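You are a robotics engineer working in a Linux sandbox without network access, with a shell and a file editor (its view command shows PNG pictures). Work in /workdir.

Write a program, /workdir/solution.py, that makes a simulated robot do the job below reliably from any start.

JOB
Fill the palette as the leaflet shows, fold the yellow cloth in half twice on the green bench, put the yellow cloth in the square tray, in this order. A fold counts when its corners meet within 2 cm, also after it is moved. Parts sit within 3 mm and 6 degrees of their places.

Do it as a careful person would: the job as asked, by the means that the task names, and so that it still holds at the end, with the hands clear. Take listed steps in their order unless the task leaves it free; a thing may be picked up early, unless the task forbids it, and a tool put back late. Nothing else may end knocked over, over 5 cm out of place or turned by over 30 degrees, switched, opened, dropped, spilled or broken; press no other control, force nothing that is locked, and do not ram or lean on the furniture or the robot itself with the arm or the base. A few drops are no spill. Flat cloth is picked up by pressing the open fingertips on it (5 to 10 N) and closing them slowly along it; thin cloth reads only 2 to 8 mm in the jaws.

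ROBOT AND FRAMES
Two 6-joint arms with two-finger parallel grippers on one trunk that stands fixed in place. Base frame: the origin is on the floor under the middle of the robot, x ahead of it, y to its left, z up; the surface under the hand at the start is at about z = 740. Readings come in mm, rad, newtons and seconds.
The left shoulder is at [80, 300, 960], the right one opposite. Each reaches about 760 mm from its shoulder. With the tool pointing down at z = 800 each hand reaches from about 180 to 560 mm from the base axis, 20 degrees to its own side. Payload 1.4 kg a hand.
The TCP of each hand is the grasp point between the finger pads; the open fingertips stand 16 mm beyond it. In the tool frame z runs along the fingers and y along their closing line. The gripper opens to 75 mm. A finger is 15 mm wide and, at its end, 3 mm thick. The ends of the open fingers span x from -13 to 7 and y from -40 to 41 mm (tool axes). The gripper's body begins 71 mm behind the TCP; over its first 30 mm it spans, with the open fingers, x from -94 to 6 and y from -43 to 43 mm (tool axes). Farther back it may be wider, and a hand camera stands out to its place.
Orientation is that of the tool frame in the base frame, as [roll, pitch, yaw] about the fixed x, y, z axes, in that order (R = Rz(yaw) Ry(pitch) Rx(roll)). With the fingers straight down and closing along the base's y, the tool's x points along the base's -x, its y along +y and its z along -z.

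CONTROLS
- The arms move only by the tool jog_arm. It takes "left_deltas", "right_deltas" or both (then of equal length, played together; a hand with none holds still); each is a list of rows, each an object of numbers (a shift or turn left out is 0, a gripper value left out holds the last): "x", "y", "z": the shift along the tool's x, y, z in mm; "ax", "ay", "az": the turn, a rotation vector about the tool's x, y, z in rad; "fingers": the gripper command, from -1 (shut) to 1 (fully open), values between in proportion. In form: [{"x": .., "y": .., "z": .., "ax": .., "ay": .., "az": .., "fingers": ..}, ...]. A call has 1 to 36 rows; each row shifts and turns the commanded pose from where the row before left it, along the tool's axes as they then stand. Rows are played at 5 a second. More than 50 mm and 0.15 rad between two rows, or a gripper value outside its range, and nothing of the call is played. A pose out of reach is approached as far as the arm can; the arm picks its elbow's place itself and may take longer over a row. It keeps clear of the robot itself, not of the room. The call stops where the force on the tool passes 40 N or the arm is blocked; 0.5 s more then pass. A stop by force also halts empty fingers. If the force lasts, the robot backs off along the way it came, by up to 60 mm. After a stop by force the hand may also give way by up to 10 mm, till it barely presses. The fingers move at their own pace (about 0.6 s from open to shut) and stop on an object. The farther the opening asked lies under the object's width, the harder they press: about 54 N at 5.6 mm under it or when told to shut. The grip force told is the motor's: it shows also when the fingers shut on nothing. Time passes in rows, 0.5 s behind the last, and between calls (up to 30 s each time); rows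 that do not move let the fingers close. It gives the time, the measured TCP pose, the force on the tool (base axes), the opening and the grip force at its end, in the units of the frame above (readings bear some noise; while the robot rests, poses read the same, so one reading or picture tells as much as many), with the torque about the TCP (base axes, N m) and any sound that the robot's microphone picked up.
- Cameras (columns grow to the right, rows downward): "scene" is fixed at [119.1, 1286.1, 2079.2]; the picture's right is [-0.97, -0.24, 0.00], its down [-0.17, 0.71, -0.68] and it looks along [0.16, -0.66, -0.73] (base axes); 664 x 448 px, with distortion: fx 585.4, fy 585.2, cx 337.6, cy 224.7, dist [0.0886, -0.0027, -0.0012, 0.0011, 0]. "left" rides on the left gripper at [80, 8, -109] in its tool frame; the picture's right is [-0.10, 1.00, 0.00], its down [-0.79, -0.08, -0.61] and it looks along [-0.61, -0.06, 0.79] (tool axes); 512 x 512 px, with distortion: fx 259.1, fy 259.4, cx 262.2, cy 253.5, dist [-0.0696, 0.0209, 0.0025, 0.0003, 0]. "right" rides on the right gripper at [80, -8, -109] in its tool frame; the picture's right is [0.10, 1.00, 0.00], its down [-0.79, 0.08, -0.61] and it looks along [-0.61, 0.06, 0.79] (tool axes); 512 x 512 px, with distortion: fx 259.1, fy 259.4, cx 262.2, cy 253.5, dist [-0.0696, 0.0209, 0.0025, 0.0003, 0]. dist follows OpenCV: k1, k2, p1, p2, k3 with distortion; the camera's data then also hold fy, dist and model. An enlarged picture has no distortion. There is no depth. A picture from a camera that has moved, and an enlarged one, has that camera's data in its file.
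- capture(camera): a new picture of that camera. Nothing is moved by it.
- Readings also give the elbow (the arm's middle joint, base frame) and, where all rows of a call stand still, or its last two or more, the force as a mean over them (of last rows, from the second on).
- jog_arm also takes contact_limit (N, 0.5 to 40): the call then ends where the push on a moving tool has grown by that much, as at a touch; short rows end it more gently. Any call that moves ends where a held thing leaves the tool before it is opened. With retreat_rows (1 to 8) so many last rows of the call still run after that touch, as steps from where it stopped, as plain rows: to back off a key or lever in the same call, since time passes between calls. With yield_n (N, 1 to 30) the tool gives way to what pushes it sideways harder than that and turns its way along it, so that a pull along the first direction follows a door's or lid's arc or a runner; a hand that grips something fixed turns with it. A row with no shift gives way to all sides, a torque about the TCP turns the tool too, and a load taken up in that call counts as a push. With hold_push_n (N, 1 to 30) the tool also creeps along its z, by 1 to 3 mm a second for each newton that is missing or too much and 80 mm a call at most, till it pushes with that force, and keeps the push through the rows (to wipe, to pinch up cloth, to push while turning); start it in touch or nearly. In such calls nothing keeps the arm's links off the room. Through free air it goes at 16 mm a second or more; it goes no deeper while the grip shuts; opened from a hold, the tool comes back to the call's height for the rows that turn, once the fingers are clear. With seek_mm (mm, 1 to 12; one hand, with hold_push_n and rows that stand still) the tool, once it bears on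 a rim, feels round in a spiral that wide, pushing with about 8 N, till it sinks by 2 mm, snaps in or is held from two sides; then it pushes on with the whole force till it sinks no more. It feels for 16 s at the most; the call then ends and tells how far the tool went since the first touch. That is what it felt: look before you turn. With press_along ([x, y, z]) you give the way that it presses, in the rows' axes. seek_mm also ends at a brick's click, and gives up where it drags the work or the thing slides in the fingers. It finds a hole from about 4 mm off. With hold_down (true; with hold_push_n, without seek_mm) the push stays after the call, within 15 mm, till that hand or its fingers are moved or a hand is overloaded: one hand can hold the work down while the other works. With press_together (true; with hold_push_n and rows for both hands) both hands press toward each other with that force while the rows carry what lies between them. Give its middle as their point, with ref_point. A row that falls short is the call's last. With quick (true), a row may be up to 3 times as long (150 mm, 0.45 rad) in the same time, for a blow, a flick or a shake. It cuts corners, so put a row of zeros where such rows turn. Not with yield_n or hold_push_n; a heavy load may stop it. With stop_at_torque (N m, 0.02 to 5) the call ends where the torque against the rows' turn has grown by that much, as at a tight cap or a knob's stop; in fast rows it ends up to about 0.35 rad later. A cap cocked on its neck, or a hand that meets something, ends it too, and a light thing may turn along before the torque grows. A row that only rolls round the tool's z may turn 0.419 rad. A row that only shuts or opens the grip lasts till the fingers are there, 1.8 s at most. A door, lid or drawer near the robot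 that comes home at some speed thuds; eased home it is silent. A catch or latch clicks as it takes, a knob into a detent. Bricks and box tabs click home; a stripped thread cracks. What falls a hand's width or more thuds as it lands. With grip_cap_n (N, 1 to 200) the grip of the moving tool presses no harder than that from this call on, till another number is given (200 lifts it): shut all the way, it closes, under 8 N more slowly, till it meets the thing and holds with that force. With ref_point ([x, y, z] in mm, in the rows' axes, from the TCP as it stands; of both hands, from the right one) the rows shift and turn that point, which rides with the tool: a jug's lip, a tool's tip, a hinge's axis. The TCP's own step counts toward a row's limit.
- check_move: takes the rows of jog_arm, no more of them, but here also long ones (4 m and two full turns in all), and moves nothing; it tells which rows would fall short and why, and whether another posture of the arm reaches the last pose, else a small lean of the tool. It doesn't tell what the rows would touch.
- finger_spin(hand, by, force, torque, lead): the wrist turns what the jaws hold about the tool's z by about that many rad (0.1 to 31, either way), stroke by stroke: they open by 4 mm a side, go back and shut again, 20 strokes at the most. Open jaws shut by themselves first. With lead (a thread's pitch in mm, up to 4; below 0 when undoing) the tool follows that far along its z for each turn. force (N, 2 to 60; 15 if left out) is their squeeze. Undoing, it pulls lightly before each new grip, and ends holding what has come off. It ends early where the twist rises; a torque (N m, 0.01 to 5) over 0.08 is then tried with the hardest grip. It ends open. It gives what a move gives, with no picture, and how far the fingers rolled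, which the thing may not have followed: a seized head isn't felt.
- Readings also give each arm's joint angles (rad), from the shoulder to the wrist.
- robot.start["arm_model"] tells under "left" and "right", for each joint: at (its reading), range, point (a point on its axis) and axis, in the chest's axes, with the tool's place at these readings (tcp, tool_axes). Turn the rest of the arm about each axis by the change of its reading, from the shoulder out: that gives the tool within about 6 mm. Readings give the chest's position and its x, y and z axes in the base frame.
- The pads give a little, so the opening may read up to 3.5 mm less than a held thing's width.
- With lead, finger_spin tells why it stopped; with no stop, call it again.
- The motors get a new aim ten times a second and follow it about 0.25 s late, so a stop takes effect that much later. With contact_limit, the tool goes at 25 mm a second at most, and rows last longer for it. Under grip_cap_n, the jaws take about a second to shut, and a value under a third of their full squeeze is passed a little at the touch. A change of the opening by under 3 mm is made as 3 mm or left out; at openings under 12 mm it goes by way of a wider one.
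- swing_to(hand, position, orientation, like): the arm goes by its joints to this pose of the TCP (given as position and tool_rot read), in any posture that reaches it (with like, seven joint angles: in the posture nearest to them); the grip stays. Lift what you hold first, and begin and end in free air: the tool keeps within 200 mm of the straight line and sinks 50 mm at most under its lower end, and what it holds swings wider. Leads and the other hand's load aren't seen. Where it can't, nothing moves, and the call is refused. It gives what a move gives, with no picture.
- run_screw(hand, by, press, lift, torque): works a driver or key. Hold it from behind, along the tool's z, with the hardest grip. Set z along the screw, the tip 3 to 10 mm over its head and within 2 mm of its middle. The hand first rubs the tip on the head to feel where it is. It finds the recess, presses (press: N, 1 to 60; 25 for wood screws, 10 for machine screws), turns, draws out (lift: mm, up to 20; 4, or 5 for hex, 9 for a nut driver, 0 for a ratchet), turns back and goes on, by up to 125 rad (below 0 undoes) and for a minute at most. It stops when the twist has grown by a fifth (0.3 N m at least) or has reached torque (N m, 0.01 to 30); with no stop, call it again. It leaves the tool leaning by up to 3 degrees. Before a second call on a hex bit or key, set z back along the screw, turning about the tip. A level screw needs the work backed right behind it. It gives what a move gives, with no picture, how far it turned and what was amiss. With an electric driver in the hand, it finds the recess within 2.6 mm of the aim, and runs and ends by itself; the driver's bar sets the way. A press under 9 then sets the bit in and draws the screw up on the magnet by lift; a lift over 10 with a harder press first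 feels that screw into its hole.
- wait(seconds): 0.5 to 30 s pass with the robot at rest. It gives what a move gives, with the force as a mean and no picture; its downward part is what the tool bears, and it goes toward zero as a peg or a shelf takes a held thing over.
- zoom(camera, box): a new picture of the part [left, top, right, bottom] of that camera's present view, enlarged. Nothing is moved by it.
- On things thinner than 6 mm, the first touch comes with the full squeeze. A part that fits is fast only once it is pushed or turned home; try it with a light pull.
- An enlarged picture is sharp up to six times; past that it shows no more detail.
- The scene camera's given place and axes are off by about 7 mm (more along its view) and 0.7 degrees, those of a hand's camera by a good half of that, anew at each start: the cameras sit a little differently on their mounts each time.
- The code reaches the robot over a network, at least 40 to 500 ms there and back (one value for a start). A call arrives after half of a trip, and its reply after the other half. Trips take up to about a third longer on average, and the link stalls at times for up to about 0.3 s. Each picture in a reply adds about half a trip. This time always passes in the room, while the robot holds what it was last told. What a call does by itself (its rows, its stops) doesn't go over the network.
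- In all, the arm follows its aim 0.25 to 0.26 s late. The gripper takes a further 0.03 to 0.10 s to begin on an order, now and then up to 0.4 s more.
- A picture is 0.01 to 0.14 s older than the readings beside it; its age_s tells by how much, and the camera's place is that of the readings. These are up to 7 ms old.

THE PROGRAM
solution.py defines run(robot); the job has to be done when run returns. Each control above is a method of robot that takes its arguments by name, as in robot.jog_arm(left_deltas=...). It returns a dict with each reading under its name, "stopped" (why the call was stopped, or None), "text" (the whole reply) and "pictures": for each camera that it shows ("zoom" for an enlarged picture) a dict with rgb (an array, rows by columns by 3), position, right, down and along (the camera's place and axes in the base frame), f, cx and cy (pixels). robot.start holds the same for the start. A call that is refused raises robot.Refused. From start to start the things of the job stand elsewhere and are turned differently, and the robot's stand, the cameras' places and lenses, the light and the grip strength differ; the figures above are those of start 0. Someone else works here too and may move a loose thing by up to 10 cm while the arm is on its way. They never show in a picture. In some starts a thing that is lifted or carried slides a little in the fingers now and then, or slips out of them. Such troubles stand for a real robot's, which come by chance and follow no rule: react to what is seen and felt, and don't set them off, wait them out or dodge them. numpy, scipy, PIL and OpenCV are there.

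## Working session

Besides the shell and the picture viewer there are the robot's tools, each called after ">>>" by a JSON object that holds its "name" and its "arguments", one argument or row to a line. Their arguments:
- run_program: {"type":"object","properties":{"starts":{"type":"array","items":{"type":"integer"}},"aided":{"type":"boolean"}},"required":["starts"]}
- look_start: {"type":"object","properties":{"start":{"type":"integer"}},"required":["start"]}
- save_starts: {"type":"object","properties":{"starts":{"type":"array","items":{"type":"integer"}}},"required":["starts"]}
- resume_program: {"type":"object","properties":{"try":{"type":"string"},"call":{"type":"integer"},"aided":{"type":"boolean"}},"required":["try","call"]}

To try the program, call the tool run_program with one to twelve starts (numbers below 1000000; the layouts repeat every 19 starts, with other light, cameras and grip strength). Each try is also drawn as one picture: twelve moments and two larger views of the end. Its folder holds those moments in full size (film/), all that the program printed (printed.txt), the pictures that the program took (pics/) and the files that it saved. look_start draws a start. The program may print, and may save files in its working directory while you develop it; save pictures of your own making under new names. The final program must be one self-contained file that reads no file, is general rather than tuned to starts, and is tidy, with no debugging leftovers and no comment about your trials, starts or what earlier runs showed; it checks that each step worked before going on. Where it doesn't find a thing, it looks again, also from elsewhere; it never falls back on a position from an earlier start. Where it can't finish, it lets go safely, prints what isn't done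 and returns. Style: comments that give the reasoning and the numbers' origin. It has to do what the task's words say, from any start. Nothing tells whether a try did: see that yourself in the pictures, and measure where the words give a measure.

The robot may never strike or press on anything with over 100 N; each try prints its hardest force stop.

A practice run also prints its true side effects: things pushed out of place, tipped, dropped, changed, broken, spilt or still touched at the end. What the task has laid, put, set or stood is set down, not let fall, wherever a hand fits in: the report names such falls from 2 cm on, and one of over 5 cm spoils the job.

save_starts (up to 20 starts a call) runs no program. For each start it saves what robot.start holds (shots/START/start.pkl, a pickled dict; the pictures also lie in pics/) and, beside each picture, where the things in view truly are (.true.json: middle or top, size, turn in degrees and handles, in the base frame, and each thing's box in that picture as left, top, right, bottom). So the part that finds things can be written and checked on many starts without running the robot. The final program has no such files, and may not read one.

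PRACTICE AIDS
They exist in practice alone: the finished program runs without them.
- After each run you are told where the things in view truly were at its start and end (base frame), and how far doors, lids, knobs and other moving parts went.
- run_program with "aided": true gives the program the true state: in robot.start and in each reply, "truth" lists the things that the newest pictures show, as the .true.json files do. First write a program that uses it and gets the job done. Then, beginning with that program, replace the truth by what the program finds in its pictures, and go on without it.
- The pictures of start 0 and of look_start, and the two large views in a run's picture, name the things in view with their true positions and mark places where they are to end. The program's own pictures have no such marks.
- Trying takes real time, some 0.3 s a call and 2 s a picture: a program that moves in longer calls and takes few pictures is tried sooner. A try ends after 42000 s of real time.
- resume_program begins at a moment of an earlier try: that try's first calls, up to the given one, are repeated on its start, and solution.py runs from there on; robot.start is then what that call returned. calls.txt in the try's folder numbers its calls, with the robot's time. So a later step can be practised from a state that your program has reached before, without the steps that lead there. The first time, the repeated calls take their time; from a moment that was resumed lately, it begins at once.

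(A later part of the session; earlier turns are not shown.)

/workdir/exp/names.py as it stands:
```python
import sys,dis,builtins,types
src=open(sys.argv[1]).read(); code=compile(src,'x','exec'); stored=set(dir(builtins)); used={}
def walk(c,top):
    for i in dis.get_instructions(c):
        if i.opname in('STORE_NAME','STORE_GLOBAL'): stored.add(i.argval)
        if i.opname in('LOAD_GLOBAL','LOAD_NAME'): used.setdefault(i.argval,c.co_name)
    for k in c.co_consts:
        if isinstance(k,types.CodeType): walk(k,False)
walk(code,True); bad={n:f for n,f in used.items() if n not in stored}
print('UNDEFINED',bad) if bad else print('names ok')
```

```bash
cd /workdir && ls && wc -l src/*.py exp/dev.py exp/cl.py exp/e15.py
```

```text
__pycache__
cal
exp
mk.sh
pics
runs
shots
solution.py
src
start0
v
   336 src/10_base.py
   163 src/20_view.py
   244 src/30_calib.py
   191 src/35_bench.py
   225 src/40_pans.py
   315 src/45_fill.py
    50 src/50_tray.py
   159 src/60_clothsee.py
   295 src/70_fold.py
    79 exp/dev.py
    28 exp/cl.py
    58 exp/e15.py
  2143 total
```

```bash
cd /workdir && cat src/70_fold.py
```

```text
# ------------------------------------------------------------------ spreading and folding the cloth

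PRESS = 7.0  # N, within the 5 to 10 that flat cloth needs
BEYOND = 6.0  # the outer finger stands on the bench this far beyond the cloth, and ploughs its rim into the jaws
HIGH = BENCH + SIDE + 5  # where the hands hold a hanging cloth
PARTINGS = np.array([level(angle) for angle in np.pi / 2 + np.arange(-1.2, 1.21, 0.15)])
# More lean toward the other hand, lean away from the robot, and the share of the turn that is given up.
EASINGS = sorted(((lean, out, back) for lean in np.arange(0, 0.8, 0.1) for out in np.arange(0, 1.0, 0.1) for back in (0, 0.5, 1)),
                 key=lambda easing: easing[0] + easing[1] + 0.3 * easing[2])


def extents(arm, T):
    """How far a hand and its arm's shoulder reach toward the other arm's side, for each of the PARTINGS."""
    along = arm.side * np.vstack([apply(T, HAND), arm.base]) @ PARTINGS.T
    along[-1] -= 70
    return -along.min(0)


class Hold:
    """A place on the cloth's rim, and the way in which the jaws are to close on it."""

    def __init__(self, corner, turn=0.0, aside=0.0, opening=36.0, tilt=0.0):
        """`turn` leads from the corner's diagonal to the edge that is held `aside` mm from the corner; 0 takes the tip itself."""
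        self.corner, self.opening, self.tilt, self.aside = corner, opening, tilt, aside
        self.inward = level(heading(corner.inward) - turn)
        self.rim = corner.point + level(heading(corner.inward) + turn) * aside
        self.slant = 0.7 * (turn == 0)
        self.depth = opening - BEYOND
        self.lean = 0.0


def pitched(T, way, angle):
    """A pose turned about its fingertips, so that the hand leans toward a level direction."""
    return on_tips(tips_of(T), rot(np.cross(UP, way) * angle) @ T[:3, :3])


class Folder:
    """Spreads the cloth between palette and tray, folds it twice and lays it in the tray."""

    def __init__(self, rig, palette):
        self.rig, self.palette = rig, palette
        self.bench = self.tray = self.tray_home = self.cloth = None
        self.place = None  # the middle of the spread cloth
        self.holds = {}

    # ---- making room

    def make_room(self):
        """Chooses where the cloth is to lie, and slides the tray out of the way."""
        for _ in range(3):
            bench = self.bench = survey(self.rig, self.palette)
            self.tray = find_tray(bench.views)
            self.tray_home = self.tray if self.tray_home is None else self.tray_home
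            points = bench.grid.points(BENCH)
            x = max(bench.near + 35, 280) + SIDE / 2
            off_tray = np.abs(apply(inverse(self.tray), points)[..., :2]).max(2) > TRAY_HALF + 25
            things = bench.palette | bench.large | ndimage.binary_opening(bench.wood & off_tray & (bench.to_cloth > 12), iterations=4)
            things |= DEV_PANS(points)
            beside = points[things & (abs(points[..., 0] - x) < SIDE / 2 + 10) & (points[..., 1] > 0) & (points[..., 0] > bench.near + 15)]
            left, right = beside[:, 1].min(initial=400) - SIDE / 2 - 25, tray_corners(self.tray)[:, 1].max() + SIDE / 2 + 35
            self.place = np.array([x, min(left, np.clip(right, 0, 20)), BENCH])
            note('room', self.place, round(left), round(right), 'tray', self.tray[:3, 3])
            if self.place[1] >= right:
                return
            slide_tray(self.rig, bench, self.tray, np.array([0, self.place[1] - right - 20, 0]))
        raise Disturbed("the tray doesn't make way")

    # ---- taking hold

    def stances_at(self, arm, tips, across):
        """The poses in which the fingers come down beside the palette and the tray."""
        for cost, T in stances(self.bench, arm, tips, across):
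            fingers = apply(T, finger_points(42))
            on_palette = within(*apply(inverse(self.palette), fingers).T[:2], np.add(PALETTE_HALF, 3))
            on_wall = abs(np.abs(apply(inverse(self.tray), fingers)[:, :2]).max(1) - TRAY_HALF + 3) < 8
            if not (on_palette | on_wall).any():
                yield cost, T

    def ways_to(self, arm, hold):
        turns = (0, 0.4, -0.4, 0.8, -0.8) if hold.slant else (0, 0.2, -0.2)
        return [(cost + 0.9 * abs(turn), T) for turn in turns
                for cost, T in self.stances_at(arm, hold.rim + hold.inward * (hold.opening / 2 - BEYOND), heading(hold.inward) + turn)]

    def grips_for(self, holds, gap=35):
        """The cheapest stances for two holds ({arm: Hold}) that leave a gap between the hands: (cost, {arm: pose})."""
        costs, poses = [], []
        for arm, hold in holds.items():
            # Each hand has to face the other's hold, or the edge between them twists.
            ways, line = self.ways_to(arm, hold), unit(holds[self.rig.other(arm)].rim - hold.rim)
            costs.append([cost + np.interp(level(yaw_of(T)) @ line, [-0.4, 0.3], [2, 0]) for cost, T in ways])
            poses.append([T for _, T in ways])
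        if not all(poses):
            return np.inf, None
        reach = [np.array([extents(arm, T) for T in each]) for arm, each in zip(holds, poses)]
        cost = np.add.outer(*costs)
        cost[(reach[0][:, None] + reach[1][None]).min(2) > -gap] = np.inf
        best = np.unravel_index(cost.argmin(), cost.shape)
        return cost[best], {arm: each[index] for arm, each, index in zip(holds, poses, best)}

    def catch(self, arm, T, hold):
        """Pinches the cloth's rim, after a close look at it, till the jaws hold it."""
        rig, other, corner = self.rig, self.rig.other(arm), hold.corner
        for attempt in range(4):
            if (extents(arm, T) + extents(other, other.pose)).min() > -10:
                raise Disturbed("the hands are in each other's way")
            rig.move(arm, above(arm, BENCH + 35 + max(0, corner.height), T), opening=hold.opening)
            seen = sight_corner(rig, arm, corner.point, corner.inward, 35 if attempt else 28) if corner.height < 7 else None
            note('  sight', arm.name, corner.point, None if seen is None else seen - corner.point, 'true', min(own() - corner.point, key=norm), 'log', len(LOG) - 1)
            if seen is not None and self.bench.allows(arm, shifted(T, seen - corner.point), BENCH + 25, 0.03):
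                T, corner.point = shifted(T, seen - corner.point), seen
            pinch(rig, {arm: pitched(T, hold.inward, -hold.tilt)}, hold.opening, PRESS)
            slid, w0 = tips_of(arm.pose) - tips_of(T), arm.width
            rig.play({arm: [above(arm, BENCH + 22, arm.pose)]}, step=10)
            DEV_TRIAL(arm, corner, corner.point, hold.inward, attempt=attempt, layers=1, outer=hold.aside, open=hold.opening, force=hold.tilt * 100, slid=slid @ hold.inward, zp=slid[2], w0=w0, lean=np.arccos(-T[2, 2]))
            if arm.width > 1.2:
                hold.lean = np.arcsin(T[:3, 2] @ level(yaw_of(T)))
                self.holds[arm] = hold
                return
            rig.fingers([arm], 30, 2)
            rig.move(arm, above(arm, BENCH + 40, arm.pose), step=15)
            T, hold.opening, hold.depth = shifted(T, hold.inward * 2), hold.opening + 4, hold.depth + 4
        raise Disturbed("the jaws don't catch the cloth")

    def come_over(self, grips, opening):
        """Brings the hands from their own sides to 7 cm over poses ({arm: pose})."""
        wide = {arm: arm.within_reach(shifted(T, [0, arm.side * 50, 110])) for arm, T in grips.items()}
        self.rig.move_both({arm: [above(arm), wide[arm], above(arm, BENCH + 70, T)] for arm, T in grips.items()}, opening=opening)

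    def take(self, grips, holds):
        self.come_over(grips, 40)
        for arm in sorted(grips, key=lambda arm: -holds[arm].corner.doubt):
            self.catch(arm, grips[arm], holds[arm])

    def let_go(self, arms, opening=30):
        self.rig.fingers(arms, opening, 2)
        self.rig.move_both({arm: [above(arm, tips_of(arm.pose)[2] + 45, arm.pose)] for arm in arms}, step=20)

    def put_down(self):
        """After a mishap: lowers what the hands still hold onto the middle of the bench, and lets go of it."""
        rig = self.rig
        holding = [arm for arm in rig.arms if arm.opening == 0 and arm.width > 0.3]
        if any(tips_of(arm.pose)[2] > BENCH + 60 for arm in holding):
            half = np.clip(self.span() / 2, 70, 120)
            self.carry(half, (self.place[0] - 60, 230, 1), (self.place[0] + 100, 30, 0.5))
        self.let_go(rig.arms)

    def span(self):
        return norm(tips_of(self.rig.left.pose) - tips_of(self.rig.right.pose))

    def holding(self, arm, tips, raised, way=1, along=0.0):
        """A hand's pose with the cloth between it and the other one; `raised` runs from 0, as it lies, to 1, as it hangs."""
        hold = self.holds[arm]
        for more, out, back in EASINGS:
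            yaw = along - arm.side * (np.pi / 2 - hold.slant * (1 - raised) * way * (1 - back))
            T = on_tips(tips, rot_y(-out) @ hand_down(yaw, max(hold.lean, 0.1) + hold.slant * raised * 0.85 + more))
            if self.bench.allows(arm, T, BENCH + 38, 0.06) and (arm.side * (apply(T, HAND)[:, 1] - self.line)).min() > 14:
                return T
        raise Disturbed("the cloth's place is out of reach")

    def carry(self, half, *stations, way=1, step=25, **options):
        """Both hands go through stations (x, height over the bench, raised), `half` to each side of the line."""
        self.rig.move_both({arm: [self.holding(arm, np.array([x, self.line + arm.side * half, BENCH + up]), raised, way) for x, up, raised in stations]
                            for arm in self.rig.arms}, step=step, loaded=True, **options)
        if min(arm.width for arm in self.rig.arms) < 0.3:
            note('   slipped', [arm.width for arm in self.rig.arms])

    def hang(self, x, half=None):
        """Lifts the cloth clear of the bench and draws it taut; gives half the distance between the hands."""
        rig, known = self.rig, half
        self.line = self.place[1] - sum(arm.side * hold.aside for arm, hold in self.holds.items()) / 2
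        half, middle = known or np.clip(self.span() / 2 - 8, 70, 110), np.mean([tips_of(arm.pose) for arm in rig.arms], axis=0)
        rig.move_both({arm: [above(arm, BENCH + 70, arm.pose)] for arm in rig.arms}, step=25)
        self.carry(half, (np.clip(middle[0], 340, 480), 190, 1), (x, SIDE + 5, 1), step=35)
        # The joints give about 1.5 mm a newton, so hands that stay 5 mm behind pull with some 3 N.
        while not known and half - self.span() / 2 < 5.5 and half < 150:
            half += 13
            self.carry(half, (x, SIDE + 5, 1))
        report('  hang'); note('  half', round(self.span() / 2))
        return known or self.span() / 2

    # ---- spreading

    def lay_out(self, half, way, how):
        def at(along):
            return self.place[0] + way * (along - SIDE / 2)

        self.carry(half, (at(-30), 310, 1), step=35)
        if how == 'plain':
            self.carry(half, (at(-10), 288, 1), (at(120), 165, 1), (at(225), 65, 0.5), (at(280), 20, 0), way=way, step=30)
        elif how == 'drag':
            self.carry(half, (at(-15), 275, 1), (at(115), 235, 1), (at(200), 140, 1), (at(260), 65, 0.5), (at(300), 20, 0), way=way, step=30)
        else:
            self.rig.wait(0.5)
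            self.carry(half, (at(60), 275, 1), (at(190), 150, 1), (at(250), 65, 0.5), way=way, step=45, quick=True)
            self.carry(half, (at(290), 20, 0), way=way, step=30)
        report('  laid ' + how); note('   tips', [tips_of(arm.pose) for arm in self.rig.arms])

    # ---- folding

    def fold_once(self, holds):
        """Hangs the cloth from its near edge, lays the lower half away from the robot, and the upper half back onto it."""
        rig, hem = self.rig, self.place[0] - SIDE / 2 + 12
        cost, grips = self.grips_for(holds)
        if cost == np.inf:
            raise Disturbed("the hands can't get at the cloth")
        self.take(grips, holds)
        half = self.hang(hem - 15, self.span() / 2 + 2)
        self.carry(half, (hem + 5, 262, 1), (hem + 130, 140, 1), (hem + 185, 90, 1), (hem + 150, 98, 1), (hem + 100, 75, 0.6), way=-1, step=24)
        report('  back')
        targets = DEV_HEM(self, hem)
        along = heading(targets[rig.left] - targets[rig.right]) - np.pi / 2
        ahead, left = level(along), level(along + np.pi / 2)
        places = {arm: targets[arm] + ahead * (hold.depth - 4) - left * arm.side * hold.aside + UP * 14 for arm, hold in holds.items()}
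        excess = max(0, norm(places[rig.left] - places[rig.right]) / 2 - half)
        goals = {arm: self.holding(arm, place - left * arm.side * excess, 0, -1, along) for arm, place in places.items()}
        rig.move_both({arm: [shifted(T, ahead * 25 + UP * 28), T] for arm, T in goals.items()}, step=14)
        rig.settle(goals, 2, 2)
        report('  over'); note('   tips', [tips_of(arm.pose) for arm in goals], 'excess', round(excess, 1))
        self.let_go(rig.arms)

    def fold_again(self, frame):
        """Takes the doubled cloth by its right end, and turns that over onto the left end."""
        rig, arm = self.rig, self.rig.left
        way = unit(frame[2] + frame[3] - frame[0] - frame[1])
        away = np.cross(way, UP)
        aside, opening = DEV_FOLD2()
        rig.move(rig.right, above(rig.right), parked(rig.right))
        for attempt in range(4):
            rim = DEV_RIM(self, arm, frame, way, away, aside)
            T = min((each for each in self.stances_at(arm, rim + way * (opening / 2 - BEYOND), heading(way)) if abs(yaw_of(each[1])) < 1), key=lambda each: each[0])[1]
            rig.move(arm, above(arm, BENCH + 70), above(arm, BENCH + 70, T), opening=opening)
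            rig.look(arm); tilt = DEV_TILT(attempt); before = own()
            pinch(rig, {arm: pitched(T, way, -tilt)}, opening, PRESS + 2)
            slid, w0 = tips_of(arm.pose) - tips_of(T), arm.width; rig.look(arm, tips_of(arm.pose), 200)
            start = at_height(tips_of(arm.pose), BENCH)
            rig.move(arm, shifted(T, start - tips_of(T) + way * 20 + UP * 45), step=15)
            note('  END', aside, opening, tilt, 'slid', slid, 'w', w0, arm.width, (own() - before).astype(int).tolist(), 'log', len(LOG)); rig.look(arm)
            if DEV_BOTH(before, rim):
                break
            rig.move(arm, shifted(T, start - tips_of(T) + UP * 10), step=15)
            self.let_go([arm])
        rim = start - way * (opening - BEYOND)
        for trial, (rise, pitch) in enumerate(DEV_ARCS()):
            def over(end, u):
                tips = start + (end - start) * (1 - np.cos(np.pi * u)) / 2 + UP * (14 + rise * norm(end - start) / 2 * np.sin(np.pi * u))
                return pitched(shifted(T, tips - tips_of(T)), way, pitch * np.clip(1.5 * u - 0.25, 0, 1))
            end = DEV_TARGET(frame) + away * aside - way * (opening - BEYOND - 3)
            rig.move(arm, *[over(end, u) for u in np.linspace(0.25, 0.75, 5)], step=24)
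            report('  up'); note('   log', len(LOG)); rig.look(arm); scene_at(rig, tips_of(arm.pose) - UP * 40, 380)
            end = DEV_TARGET(frame) + away * aside - way * (opening - BEYOND - 3)
            goal = over(end, 1)
            rig.move(arm, over(end, 0.87), goal, step=14)
            rig.settle({arm: goal}, 2, 2)
            note('  ARC', rise, pitch, 'tips', tips_of(arm.pose)); report('  over'); rig.look(arm)
            if trial == 0:
                rig.move(arm, *[over(end, u) for u in (0.85, 0.7, 0.55, 0.4, 0.25)], step=30)
        # The lower finger stays; the upper one gives way, and the hand slips out ahead.
        lift = goal[:3, 1] * np.sign(goal[:3, 1] @ -way) * 9
        rig.move(arm, shifted(goal, lift), opening=20)
        rig.move(arm, shifted(goal, lift + way * 30 + UP * 12), shifted(goal, way * 35 + UP * 70), step=14)
        report('  released')

    def trailing(self, tips, way, pitch):
        """The right hand's pose with its fingertips at a point, drawing the cloth along `way`."""
        arm = self.rig.right
        for lean in np.arange(0, 1.0, 0.05):
            T = pitched(on_tips(tips, hand_down(heading(way) + np.pi / 2, lean)), way, pitch)
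            if arm.slack(T) > 0.06:
                return T
        raise Disturbed("a point is out of reach")

    def put_in_tray(self, frame):
        """Takes the folded cloth by its last fold, and draws it over the tray's wall."""
        rig, arm = self.rig, self.rig.right
        ahead = unit(frame[0] + frame[1] - frame[2] - frame[3])
        edge = (frame[0] + frame[1]) / 2
        for attempt in range(4):
            inside, opening, tilt = DEV_EDGE(attempt)
            T = self.trailing(edge - ahead * inside + UP * 3, ahead, tilt)
            rig.move(arm, above(arm, BENCH + 70), above(arm, BENCH + 70, T), opening=opening); rig.look(arm)
            pinch(rig, {arm: T}, opening, PRESS)
            note('  EDGE', inside, opening, tilt, 'slid', tips_of(arm.pose) - tips_of(T), 'w', arm.width); report('  pinched'); rig.look(arm, tips_of(arm.pose), 200)
            if arm.width > 1.5:
                break
            self.let_go([arm])
        way, start, high = -self.tray[:3, 1], tips_of(arm.pose), DEV_HIGH()
        end = self.tray[:3, 3] + way * 76
        wall = at_height(self.tray[:3, 3] - way * (TRAY_HALF + 25), BENCH + high)
        rig.move(arm, self.trailing(at_height(start + ahead * 25, BENCH + 35), ahead, 0.3), self.trailing(wall, way, 0.4), step=20)
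        report('  wall')
        rig.move(arm, self.trailing(at_height(end - way * (high - 20), BENCH + high), way, 0.4), self.trailing(end + UP * 18, way, 0.25), step=22)
        report('  laid'); note('   tips', tips_of(arm.pose), 'tray', self.tray[:3, 3]); rig.look(arm)
        self.let_go([arm], 22)
```

```bash
cd /workdir && cat exp/e15.py exp/cl.py exp/dev.py mk.sh
```

```text
ORDER=[0,2,3,7,9,10,13,14,16,17,19,21]; N=ORDER.index(START) if START in ORDER else 0
def DEV_HEM(F,hem):
    out={}
    for arm in F.rig.arms:
        guess=np.array([hem,F.place[1]+arm.side*SIDE/2,BENCH]); true=min(own()[STATE['hem']],key=lambda p:norm(p-guess))
        seen=sight_corner(F.rig,arm,guess,unit([1,-arm.side,0]),55); F.rig.look(arm)
        note('  target',arm.name,None if seen is None else seen-guess,'true',true-guess,'log',len(LOG)-2); out[arm]=at_height(true,BENCH)
    return out
def DEV_FOLD2(): return [45,72][N%2],42
def ends():
    C=own(); I=np.argsort(C[:,1]); return I[:2],I[2:]
def DEV_RIM(F,arm,frame,way,away,aside):
    STATE.setdefault('ends',ends()); C=own()[STATE['ends'][0]]; p=at_height(C.mean(0),BENCH)+away*aside
    P=F.cloth.points; band=P[abs((P-p)@away)<8]; rim=p+way*(((band-p)@way).min()-1); note('  rim',rim,'corners',C.tolist())
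    return rim
def DEV_TARGET(frame): return at_height(own()[STATE['ends'][1]].mean(0),BENCH)
def DEV_TILT(attempt): return [[0.02,0.06,0.04,0.1],[0.06,0.02,0.04,0.1]][(N//2)%2][attempt]
def DEV_BOTH(before,rim):
    I=STATE['ends'][0]; return norm((own()-before)[I]).min()>22
def DEV_ARCS(): return [(0.8,0.3),(0.5,0.6)][::1 if (N//4)%2 else -1]
def DEV_EDGE(attempt): return [(12,40,0.03),(18,52,0.0)][(N//3+attempt)%2]
def DEV_HIGH(): return [50,85][(N//2)%2]
def corner_at(F,k):
    p=own()[k]; return F.cloth.corner_near(at_height(p,BENCH),14) or TrueCorner(p,F.cloth.middle)
def hem_good(I):
    C=own(); return norm(C[I[0]]-C[I[1]])>292 and min(abs(C[I,0][:,None]-np.delete(C,I,0)[:,0]).ravel())>255
def main(rig,pal):
    LIMIT[:]=[400,3,2400]; F=Folder(rig,pal); L,R=rig.arms
    TAG[0]='room'; F.make_room()
    TAG[0]='spread0'; see(F,F.bench.grid.points(BENCH)[F.bench.cloth].mean(0))
    l,r=corner_at(F,3),corner_at(F,2); small=[30,38][(N//2)%2]
    holds={L:Hold(l,np.pi/4,[18,32][N%2],34) if l.doubt<1.2 else Hold(l,opening=small,tilt=0.03),R:Hold(r,opening=small,tilt=0.04)}
    cost,g=F.grips_for(holds); note('PAIR',cost,[round(yaw_of(T)/DEG) for T in g.values()])
    F.take(g,holds); half=F.hang(F.place[0]-100)
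    for how in [['plain','swing','drag'],['swing','drag','plain'],['drag','swing','plain']][N%3]:
        if 'laid' in STATE: F.hang(F.place[0]-100,half)
        STATE['laid']=how; F.lay_out(half,1,how)
        if hem_good([0,1]): break
    F.let_go(rig.arms)
    TAG[0]='spread1'; see(F,F.place); l,r=corner_at(F,0),corner_at(F,1); STATE['hem']=[2,3]
    aside=[40,25][(N//2)%2]
    if max(l.doubt,r.doubt)<2 and norm(l.point-r.point)>285:
        line=heading(r.point-l.point); l.inward,r.inward=level(line+np.pi/4),level(line+3*np.pi/4)
        holds={L:Hold(l,-np.pi/4,aside,36),R:Hold(r,np.pi/4,aside,36)}
    else:
        holds={L:Hold(l,opening=32),R:Hold(r,opening=32)}; cost,g=F.grips_for(holds); note('PAIR2',cost)
        F.take(g,holds); half=F.hang(F.place[0]+100); F.lay_out(half,-1,'plain'); F.let_go(rig.arms); TAG[0]='spread2'; see(F,F.place)
        l,r=corner_at(F,0),corner_at(F,1); line=heading(r.point-l.point); l.inward,r.inward=level(line+np.pi/4),level(line+3*np.pi/4)
        if norm(l.point-r.point)<260: print('not flat'); return
        holds={L:Hold(l,-np.pi/4,40,40),R:Hold(r,np.pi/4,40,40)}
    TAG[0]='fold1'; F.fold_once(holds)
    c=see(F,F.place-[70,0,0]); D=report('FOLD1'); print('fold1',np.round(D[:2]))
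    if D[1]>60: return
    TAG[0]='fold2'; F.fold_again(c.frame())
    c=see(F,F.place+[-70,70,0]); D=report('FOLD2'); print('fold2',np.round(D[-1]))
    if D[-1]>80: return
    TAG[0]='tray'; rig.move(L,above(L),parked(L)); F.put_in_tray(c.frame())
    rig.move(R,above(R)); hover(rig,F.bench,R,F.tray[:3,3],330); rig.look(R,F.tray[:3,3],300); print('tray',np.round(report('TRAY')[-1]))
def report(tag):
    C=own(); t=TRUTH['yellow cloth']; D=sorted(norm(C[i]-C[j]) for i in range(4) for j in range(i))
    note(tag,C.astype(int).tolist(),'d',np.round(D).astype(int),t['lies_open'],t['top_z'])
    return D
def DEV_PANS(points):
    return np.any([norm(points[...,:2]-t['centre'][:2])<18 for k,t in TRUTH.items() if 'paint' in k],axis=0)
def see(F,mid):
    F.cloth=c=see_cloth(F.rig,mid); f=c.frame(); report('SEEN')
    note('  area %.2f'%(c.area/SIDE**2),c.whole,norm(f-np.roll(f,1,0)),'call',F.rig.robot.calls,'log',len(LOG),'t',F.rig.robot.time)
    for k in c.corners: note('    ',k.point[:2],'h %.0f doubt %.1f true %.0f'%(k.height,k.doubt,norm(own()[:,:2]-k.point[:2]).min()))
    return c
import json
RNG=np.random.default_rng(START+1000*int(os.path.basename(os.getcwd())[:3]) if START>=0 else 0)
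def DEV_PINCH(layers,corner):
    o,w=[[(-6,42),(8,32),(8,44)],[(-10,46),(8,40)],None,[(-12,62),(8,50)]][layers-1][RNG.integers(3 if layers==1 else 2)]
    return o,w,float(RNG.choice([5,9]))
def DEV_TRIAL(arm,corner,point,inward,**k):
    C=own(); s=np.sign(arm.pose[:3,1]@inward) or 1; H=apply(inverse(arm.pose),C)*[1,s,1]; H=H[np.argsort(norm(H))][:k['layers']]
    k=dict(k,tag=TAG[0],arm=arm.name[0],x=point[0],y=point[1],doubt=corner.doubt,w1=arm.width,log=len(LOG)-1)
    k={a:(round(float(b),1) if not isinstance(b,str) else b) for a,b in k.items()}; k['held']=H.round().astype(int).tolist()
    print(json.dumps(k),file=open('trials.txt','a')); note('  pinch',k['arm'],k['outer'],k['open'],k['force'],'w',k['w0'],k['w1'],k['held'])
class TrueCorner:
    def __init__(s,p,mid): s.point=at_height(p,BENCH); s.inward=unit(at_height(mid-p,0)); s.height=0; s.doubt=0
def true_flat():
    C=own(); S=norm(C-np.roll(C,1,0)); m=C.mean(0)
    if S.min()<275 or TRUTH['yellow cloth']['lies_open']<0.92 or C[:,2].max()>756: return None
    C=sorted(C,key=lambda c:heading(c-m))
    return [TrueCorner(c,m) for c in C] if abs(heading(C[1]-C[0]))<0.3 else None


# ---- dev helpers
import pickle,time,os,traceback
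np.set_printoptions(precision=1,suppress=True,linewidth=200)
LOG=[]; TAG=['']; TRUTH={}; LIMIT=[900,3,3000]; TROUBLES=[0]; T0=time.time()
class Spy:
    def __init__(s,robot): s.r=robot; s.start=robot.start; s.Refused=robot.Refused; s.time=robot.start.get('time',0); s.note(robot.start); s.last=robot.start
    def note(s,r):
        for t in r.get('truth') or []:
            if 'centre' in t: TRUTH[t['name']]=t
        s.time=r.get('time',s.time); s.last=r
        if 'time' in r: s.reading=r
    def __getattr__(s,n):
        f=getattr(s.r,n)
        def g(**k):
            s.calls=s.__dict__.get('calls',0)+1
            if s.time-s.start.get('time',0)>LIMIT[0] or time.time()-T0>LIMIT[2]: raise KeyboardInterrupt('watchdog time')
            if TROUBLES[0]>LIMIT[1]: raise KeyboardInterrupt('watchdog troubles')
            r=f(**k); s.note(r)
            if 'time' in r and 'yellow cloth' in TRUTH: print(s.calls,TAG[0],r['time'],r['left_position'],r['right_position'],r['left_gripper_width'],r['right_gripper_width'],r['left_ft_force'][2],r['right_ft_force'][2],TRUTH['yellow cloth']['own_corners'],file=open('trace.txt','a'))
            odd=[x for x in r if len(x)>22 and 'joint' not in x and 'times' not in x]
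            if odd or r.get('stopped'): note('  call',s.calls,n,r.get('stopped'),[(x,r[x]) for x in odd])
            return r
        return g
_look=Rig.look
def look(self,arm,*a):
    v=_look(self,arm,*a)
    LOG.append(dict(cam=arm.name,tag=TAG[0],pic=dict(rgb=v.rgb,f=v.focal[0],fy=v.focal[1],cx=v.centre[0],cy=v.centre[1],dist=v.dist),read=v.read,width=v.width,errors=arm.errors.copy(),given=arm.given_mount,wb=arm.white_balance,
        truth={k:dict(t) for k,t in TRUTH.items()},time=self.robot.time,call=self.robot.__dict__.get('calls',0),poses={a.name:a.pose for a in self.arms},widths={a.name:a.width for a in self.arms}))
    v.index=len(LOG)-1
    return v
Rig.look=look
def save(**k): pickle.dump(LOG,open('log.pkl','wb')); pickle.dump(k,open('state.pkl','wb'))
def true_pose(name):
    t=TRUTH[name]; return pose(t['centre'],rot_z(t['yaw']*DEG))
START=int(os.path.basename(os.getcwd()).split('start')[-1].split('_')[0]) if 'start' in os.path.basename(os.getcwd()) else -1
def setup(robot,fresh=False):
    "rig with the calibration cached for this start"
    robot=Spy(robot); f=f'/workdir/cal/{START}.pkl'
    if os.path.exists(f) and not fresh:
        c=pickle.load(open(f,'rb'))
        if 'left' not in robot.start.get('pictures',{}) or 'right' not in robot.start['pictures']:
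            robot.start=dict(robot.wait(seconds=.5)); robot.start['pictures']={n:dict(p,rgb=np.zeros((512,512,3),'u1')) for n,p in c['pics'].items()}
        rig=Rig(robot)
        for a in rig.arms: a.given_mount=c[a.name]['given']; a.set_errors(c[a.name]['errors']); a.white_balance=c[a.name]['wb']
        return rig,c['pal']
    rig=Rig(robot); TAG[0]='cal'; pal=calibrate(rig)
    pics={n:{k:v for k,v in robot.start['pictures'][n].items() if k!='rgb'} for n in ('left','right')}
    c={a.name:dict(given=a.given_mount,errors=a.errors,wb=a.white_balance) for a in rig.arms}|dict(pal=pal,pics=pics)
    pickle.dump(c,open('cal.pkl','wb'))
    try: pickle.dump(c,open(f,'wb'))
    except Exception as e: print('cannot cache',e)
    return rig,pal
def scene(rig,box=None,tag=None):
    p=(rig.robot.capture(camera='scene')['pictures']['scene'] if box is None else rig.robot.zoom(camera='scene',box=box)['pictures']['zoom'])
    LOG.append(dict(cam='scene',tag=tag or TAG[0],pic=p,truth={k:dict(t) for k,t in TRUTH.items()},time=rig.robot.time,call=rig.robot.calls))
def scene_at(rig,p,size=500,tag=None):
    c=rig.robot.start['pictures'].get('scene') or pickle.load(open(f'/workdir/shots/{START}/start.pkl','rb'))['pictures']['scene']
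    q=apply(inverse(camera_pose(c)),p); u=q[:2]/q[2]*c['f']+[c['cx'],c['cy']]; h=size/2/q[2]*c['f']
    u=np.clip(u,h,[664-h,448-h]); scene(rig,[int(u[0]-h),int(u[1]-h),int(u[0]+h),int(u[1]+h)],tag)
def own(): return np.array(TRUTH['yellow cloth']['own_corners'])
def run(robot):
    t0=time.time(); rig=None
    try:
        rig,pal=setup(robot); main(rig,pal)
    except (Exception,KeyboardInterrupt) as e:
        tb=traceback.extract_tb(e.__traceback__); print('EXC',repr(e)[:150],[(f.name,f.lineno) for f in tb][1:])
    finally:
        save(**STATE); print('real',round(time.time()-t0),rig and rig.robot.time)
STATE={}
def note(*a):
    TROUBLES[0]+=str(a[0]).startswith('TROUBLE'); print(*a,file=open('notes.txt','a'))
def pan_errs(pans):
    o=[]
    for p in pans:
        tn=min([k for k in TRUTH if 'paint' in k],key=lambda k:norm(p.middle-TRUTH[k]['centre'])); u=TRUTH[tn]
        o.append(f"{p.hue}/{tn.split()[0]} {p.middle-u['centre']} {np.arccos(p.pose[2,2])/DEG:.0f}/{u['tilt']} {p.shade:.2f}")
    return o
#!/bin/sh
# dev build: sources + dev helpers + experiment
cd /workdir; cat src/[1-8]*.py exp/dev.py exp/cl.py "$@" > solution.py; python3 exp/names.py solution.py
```

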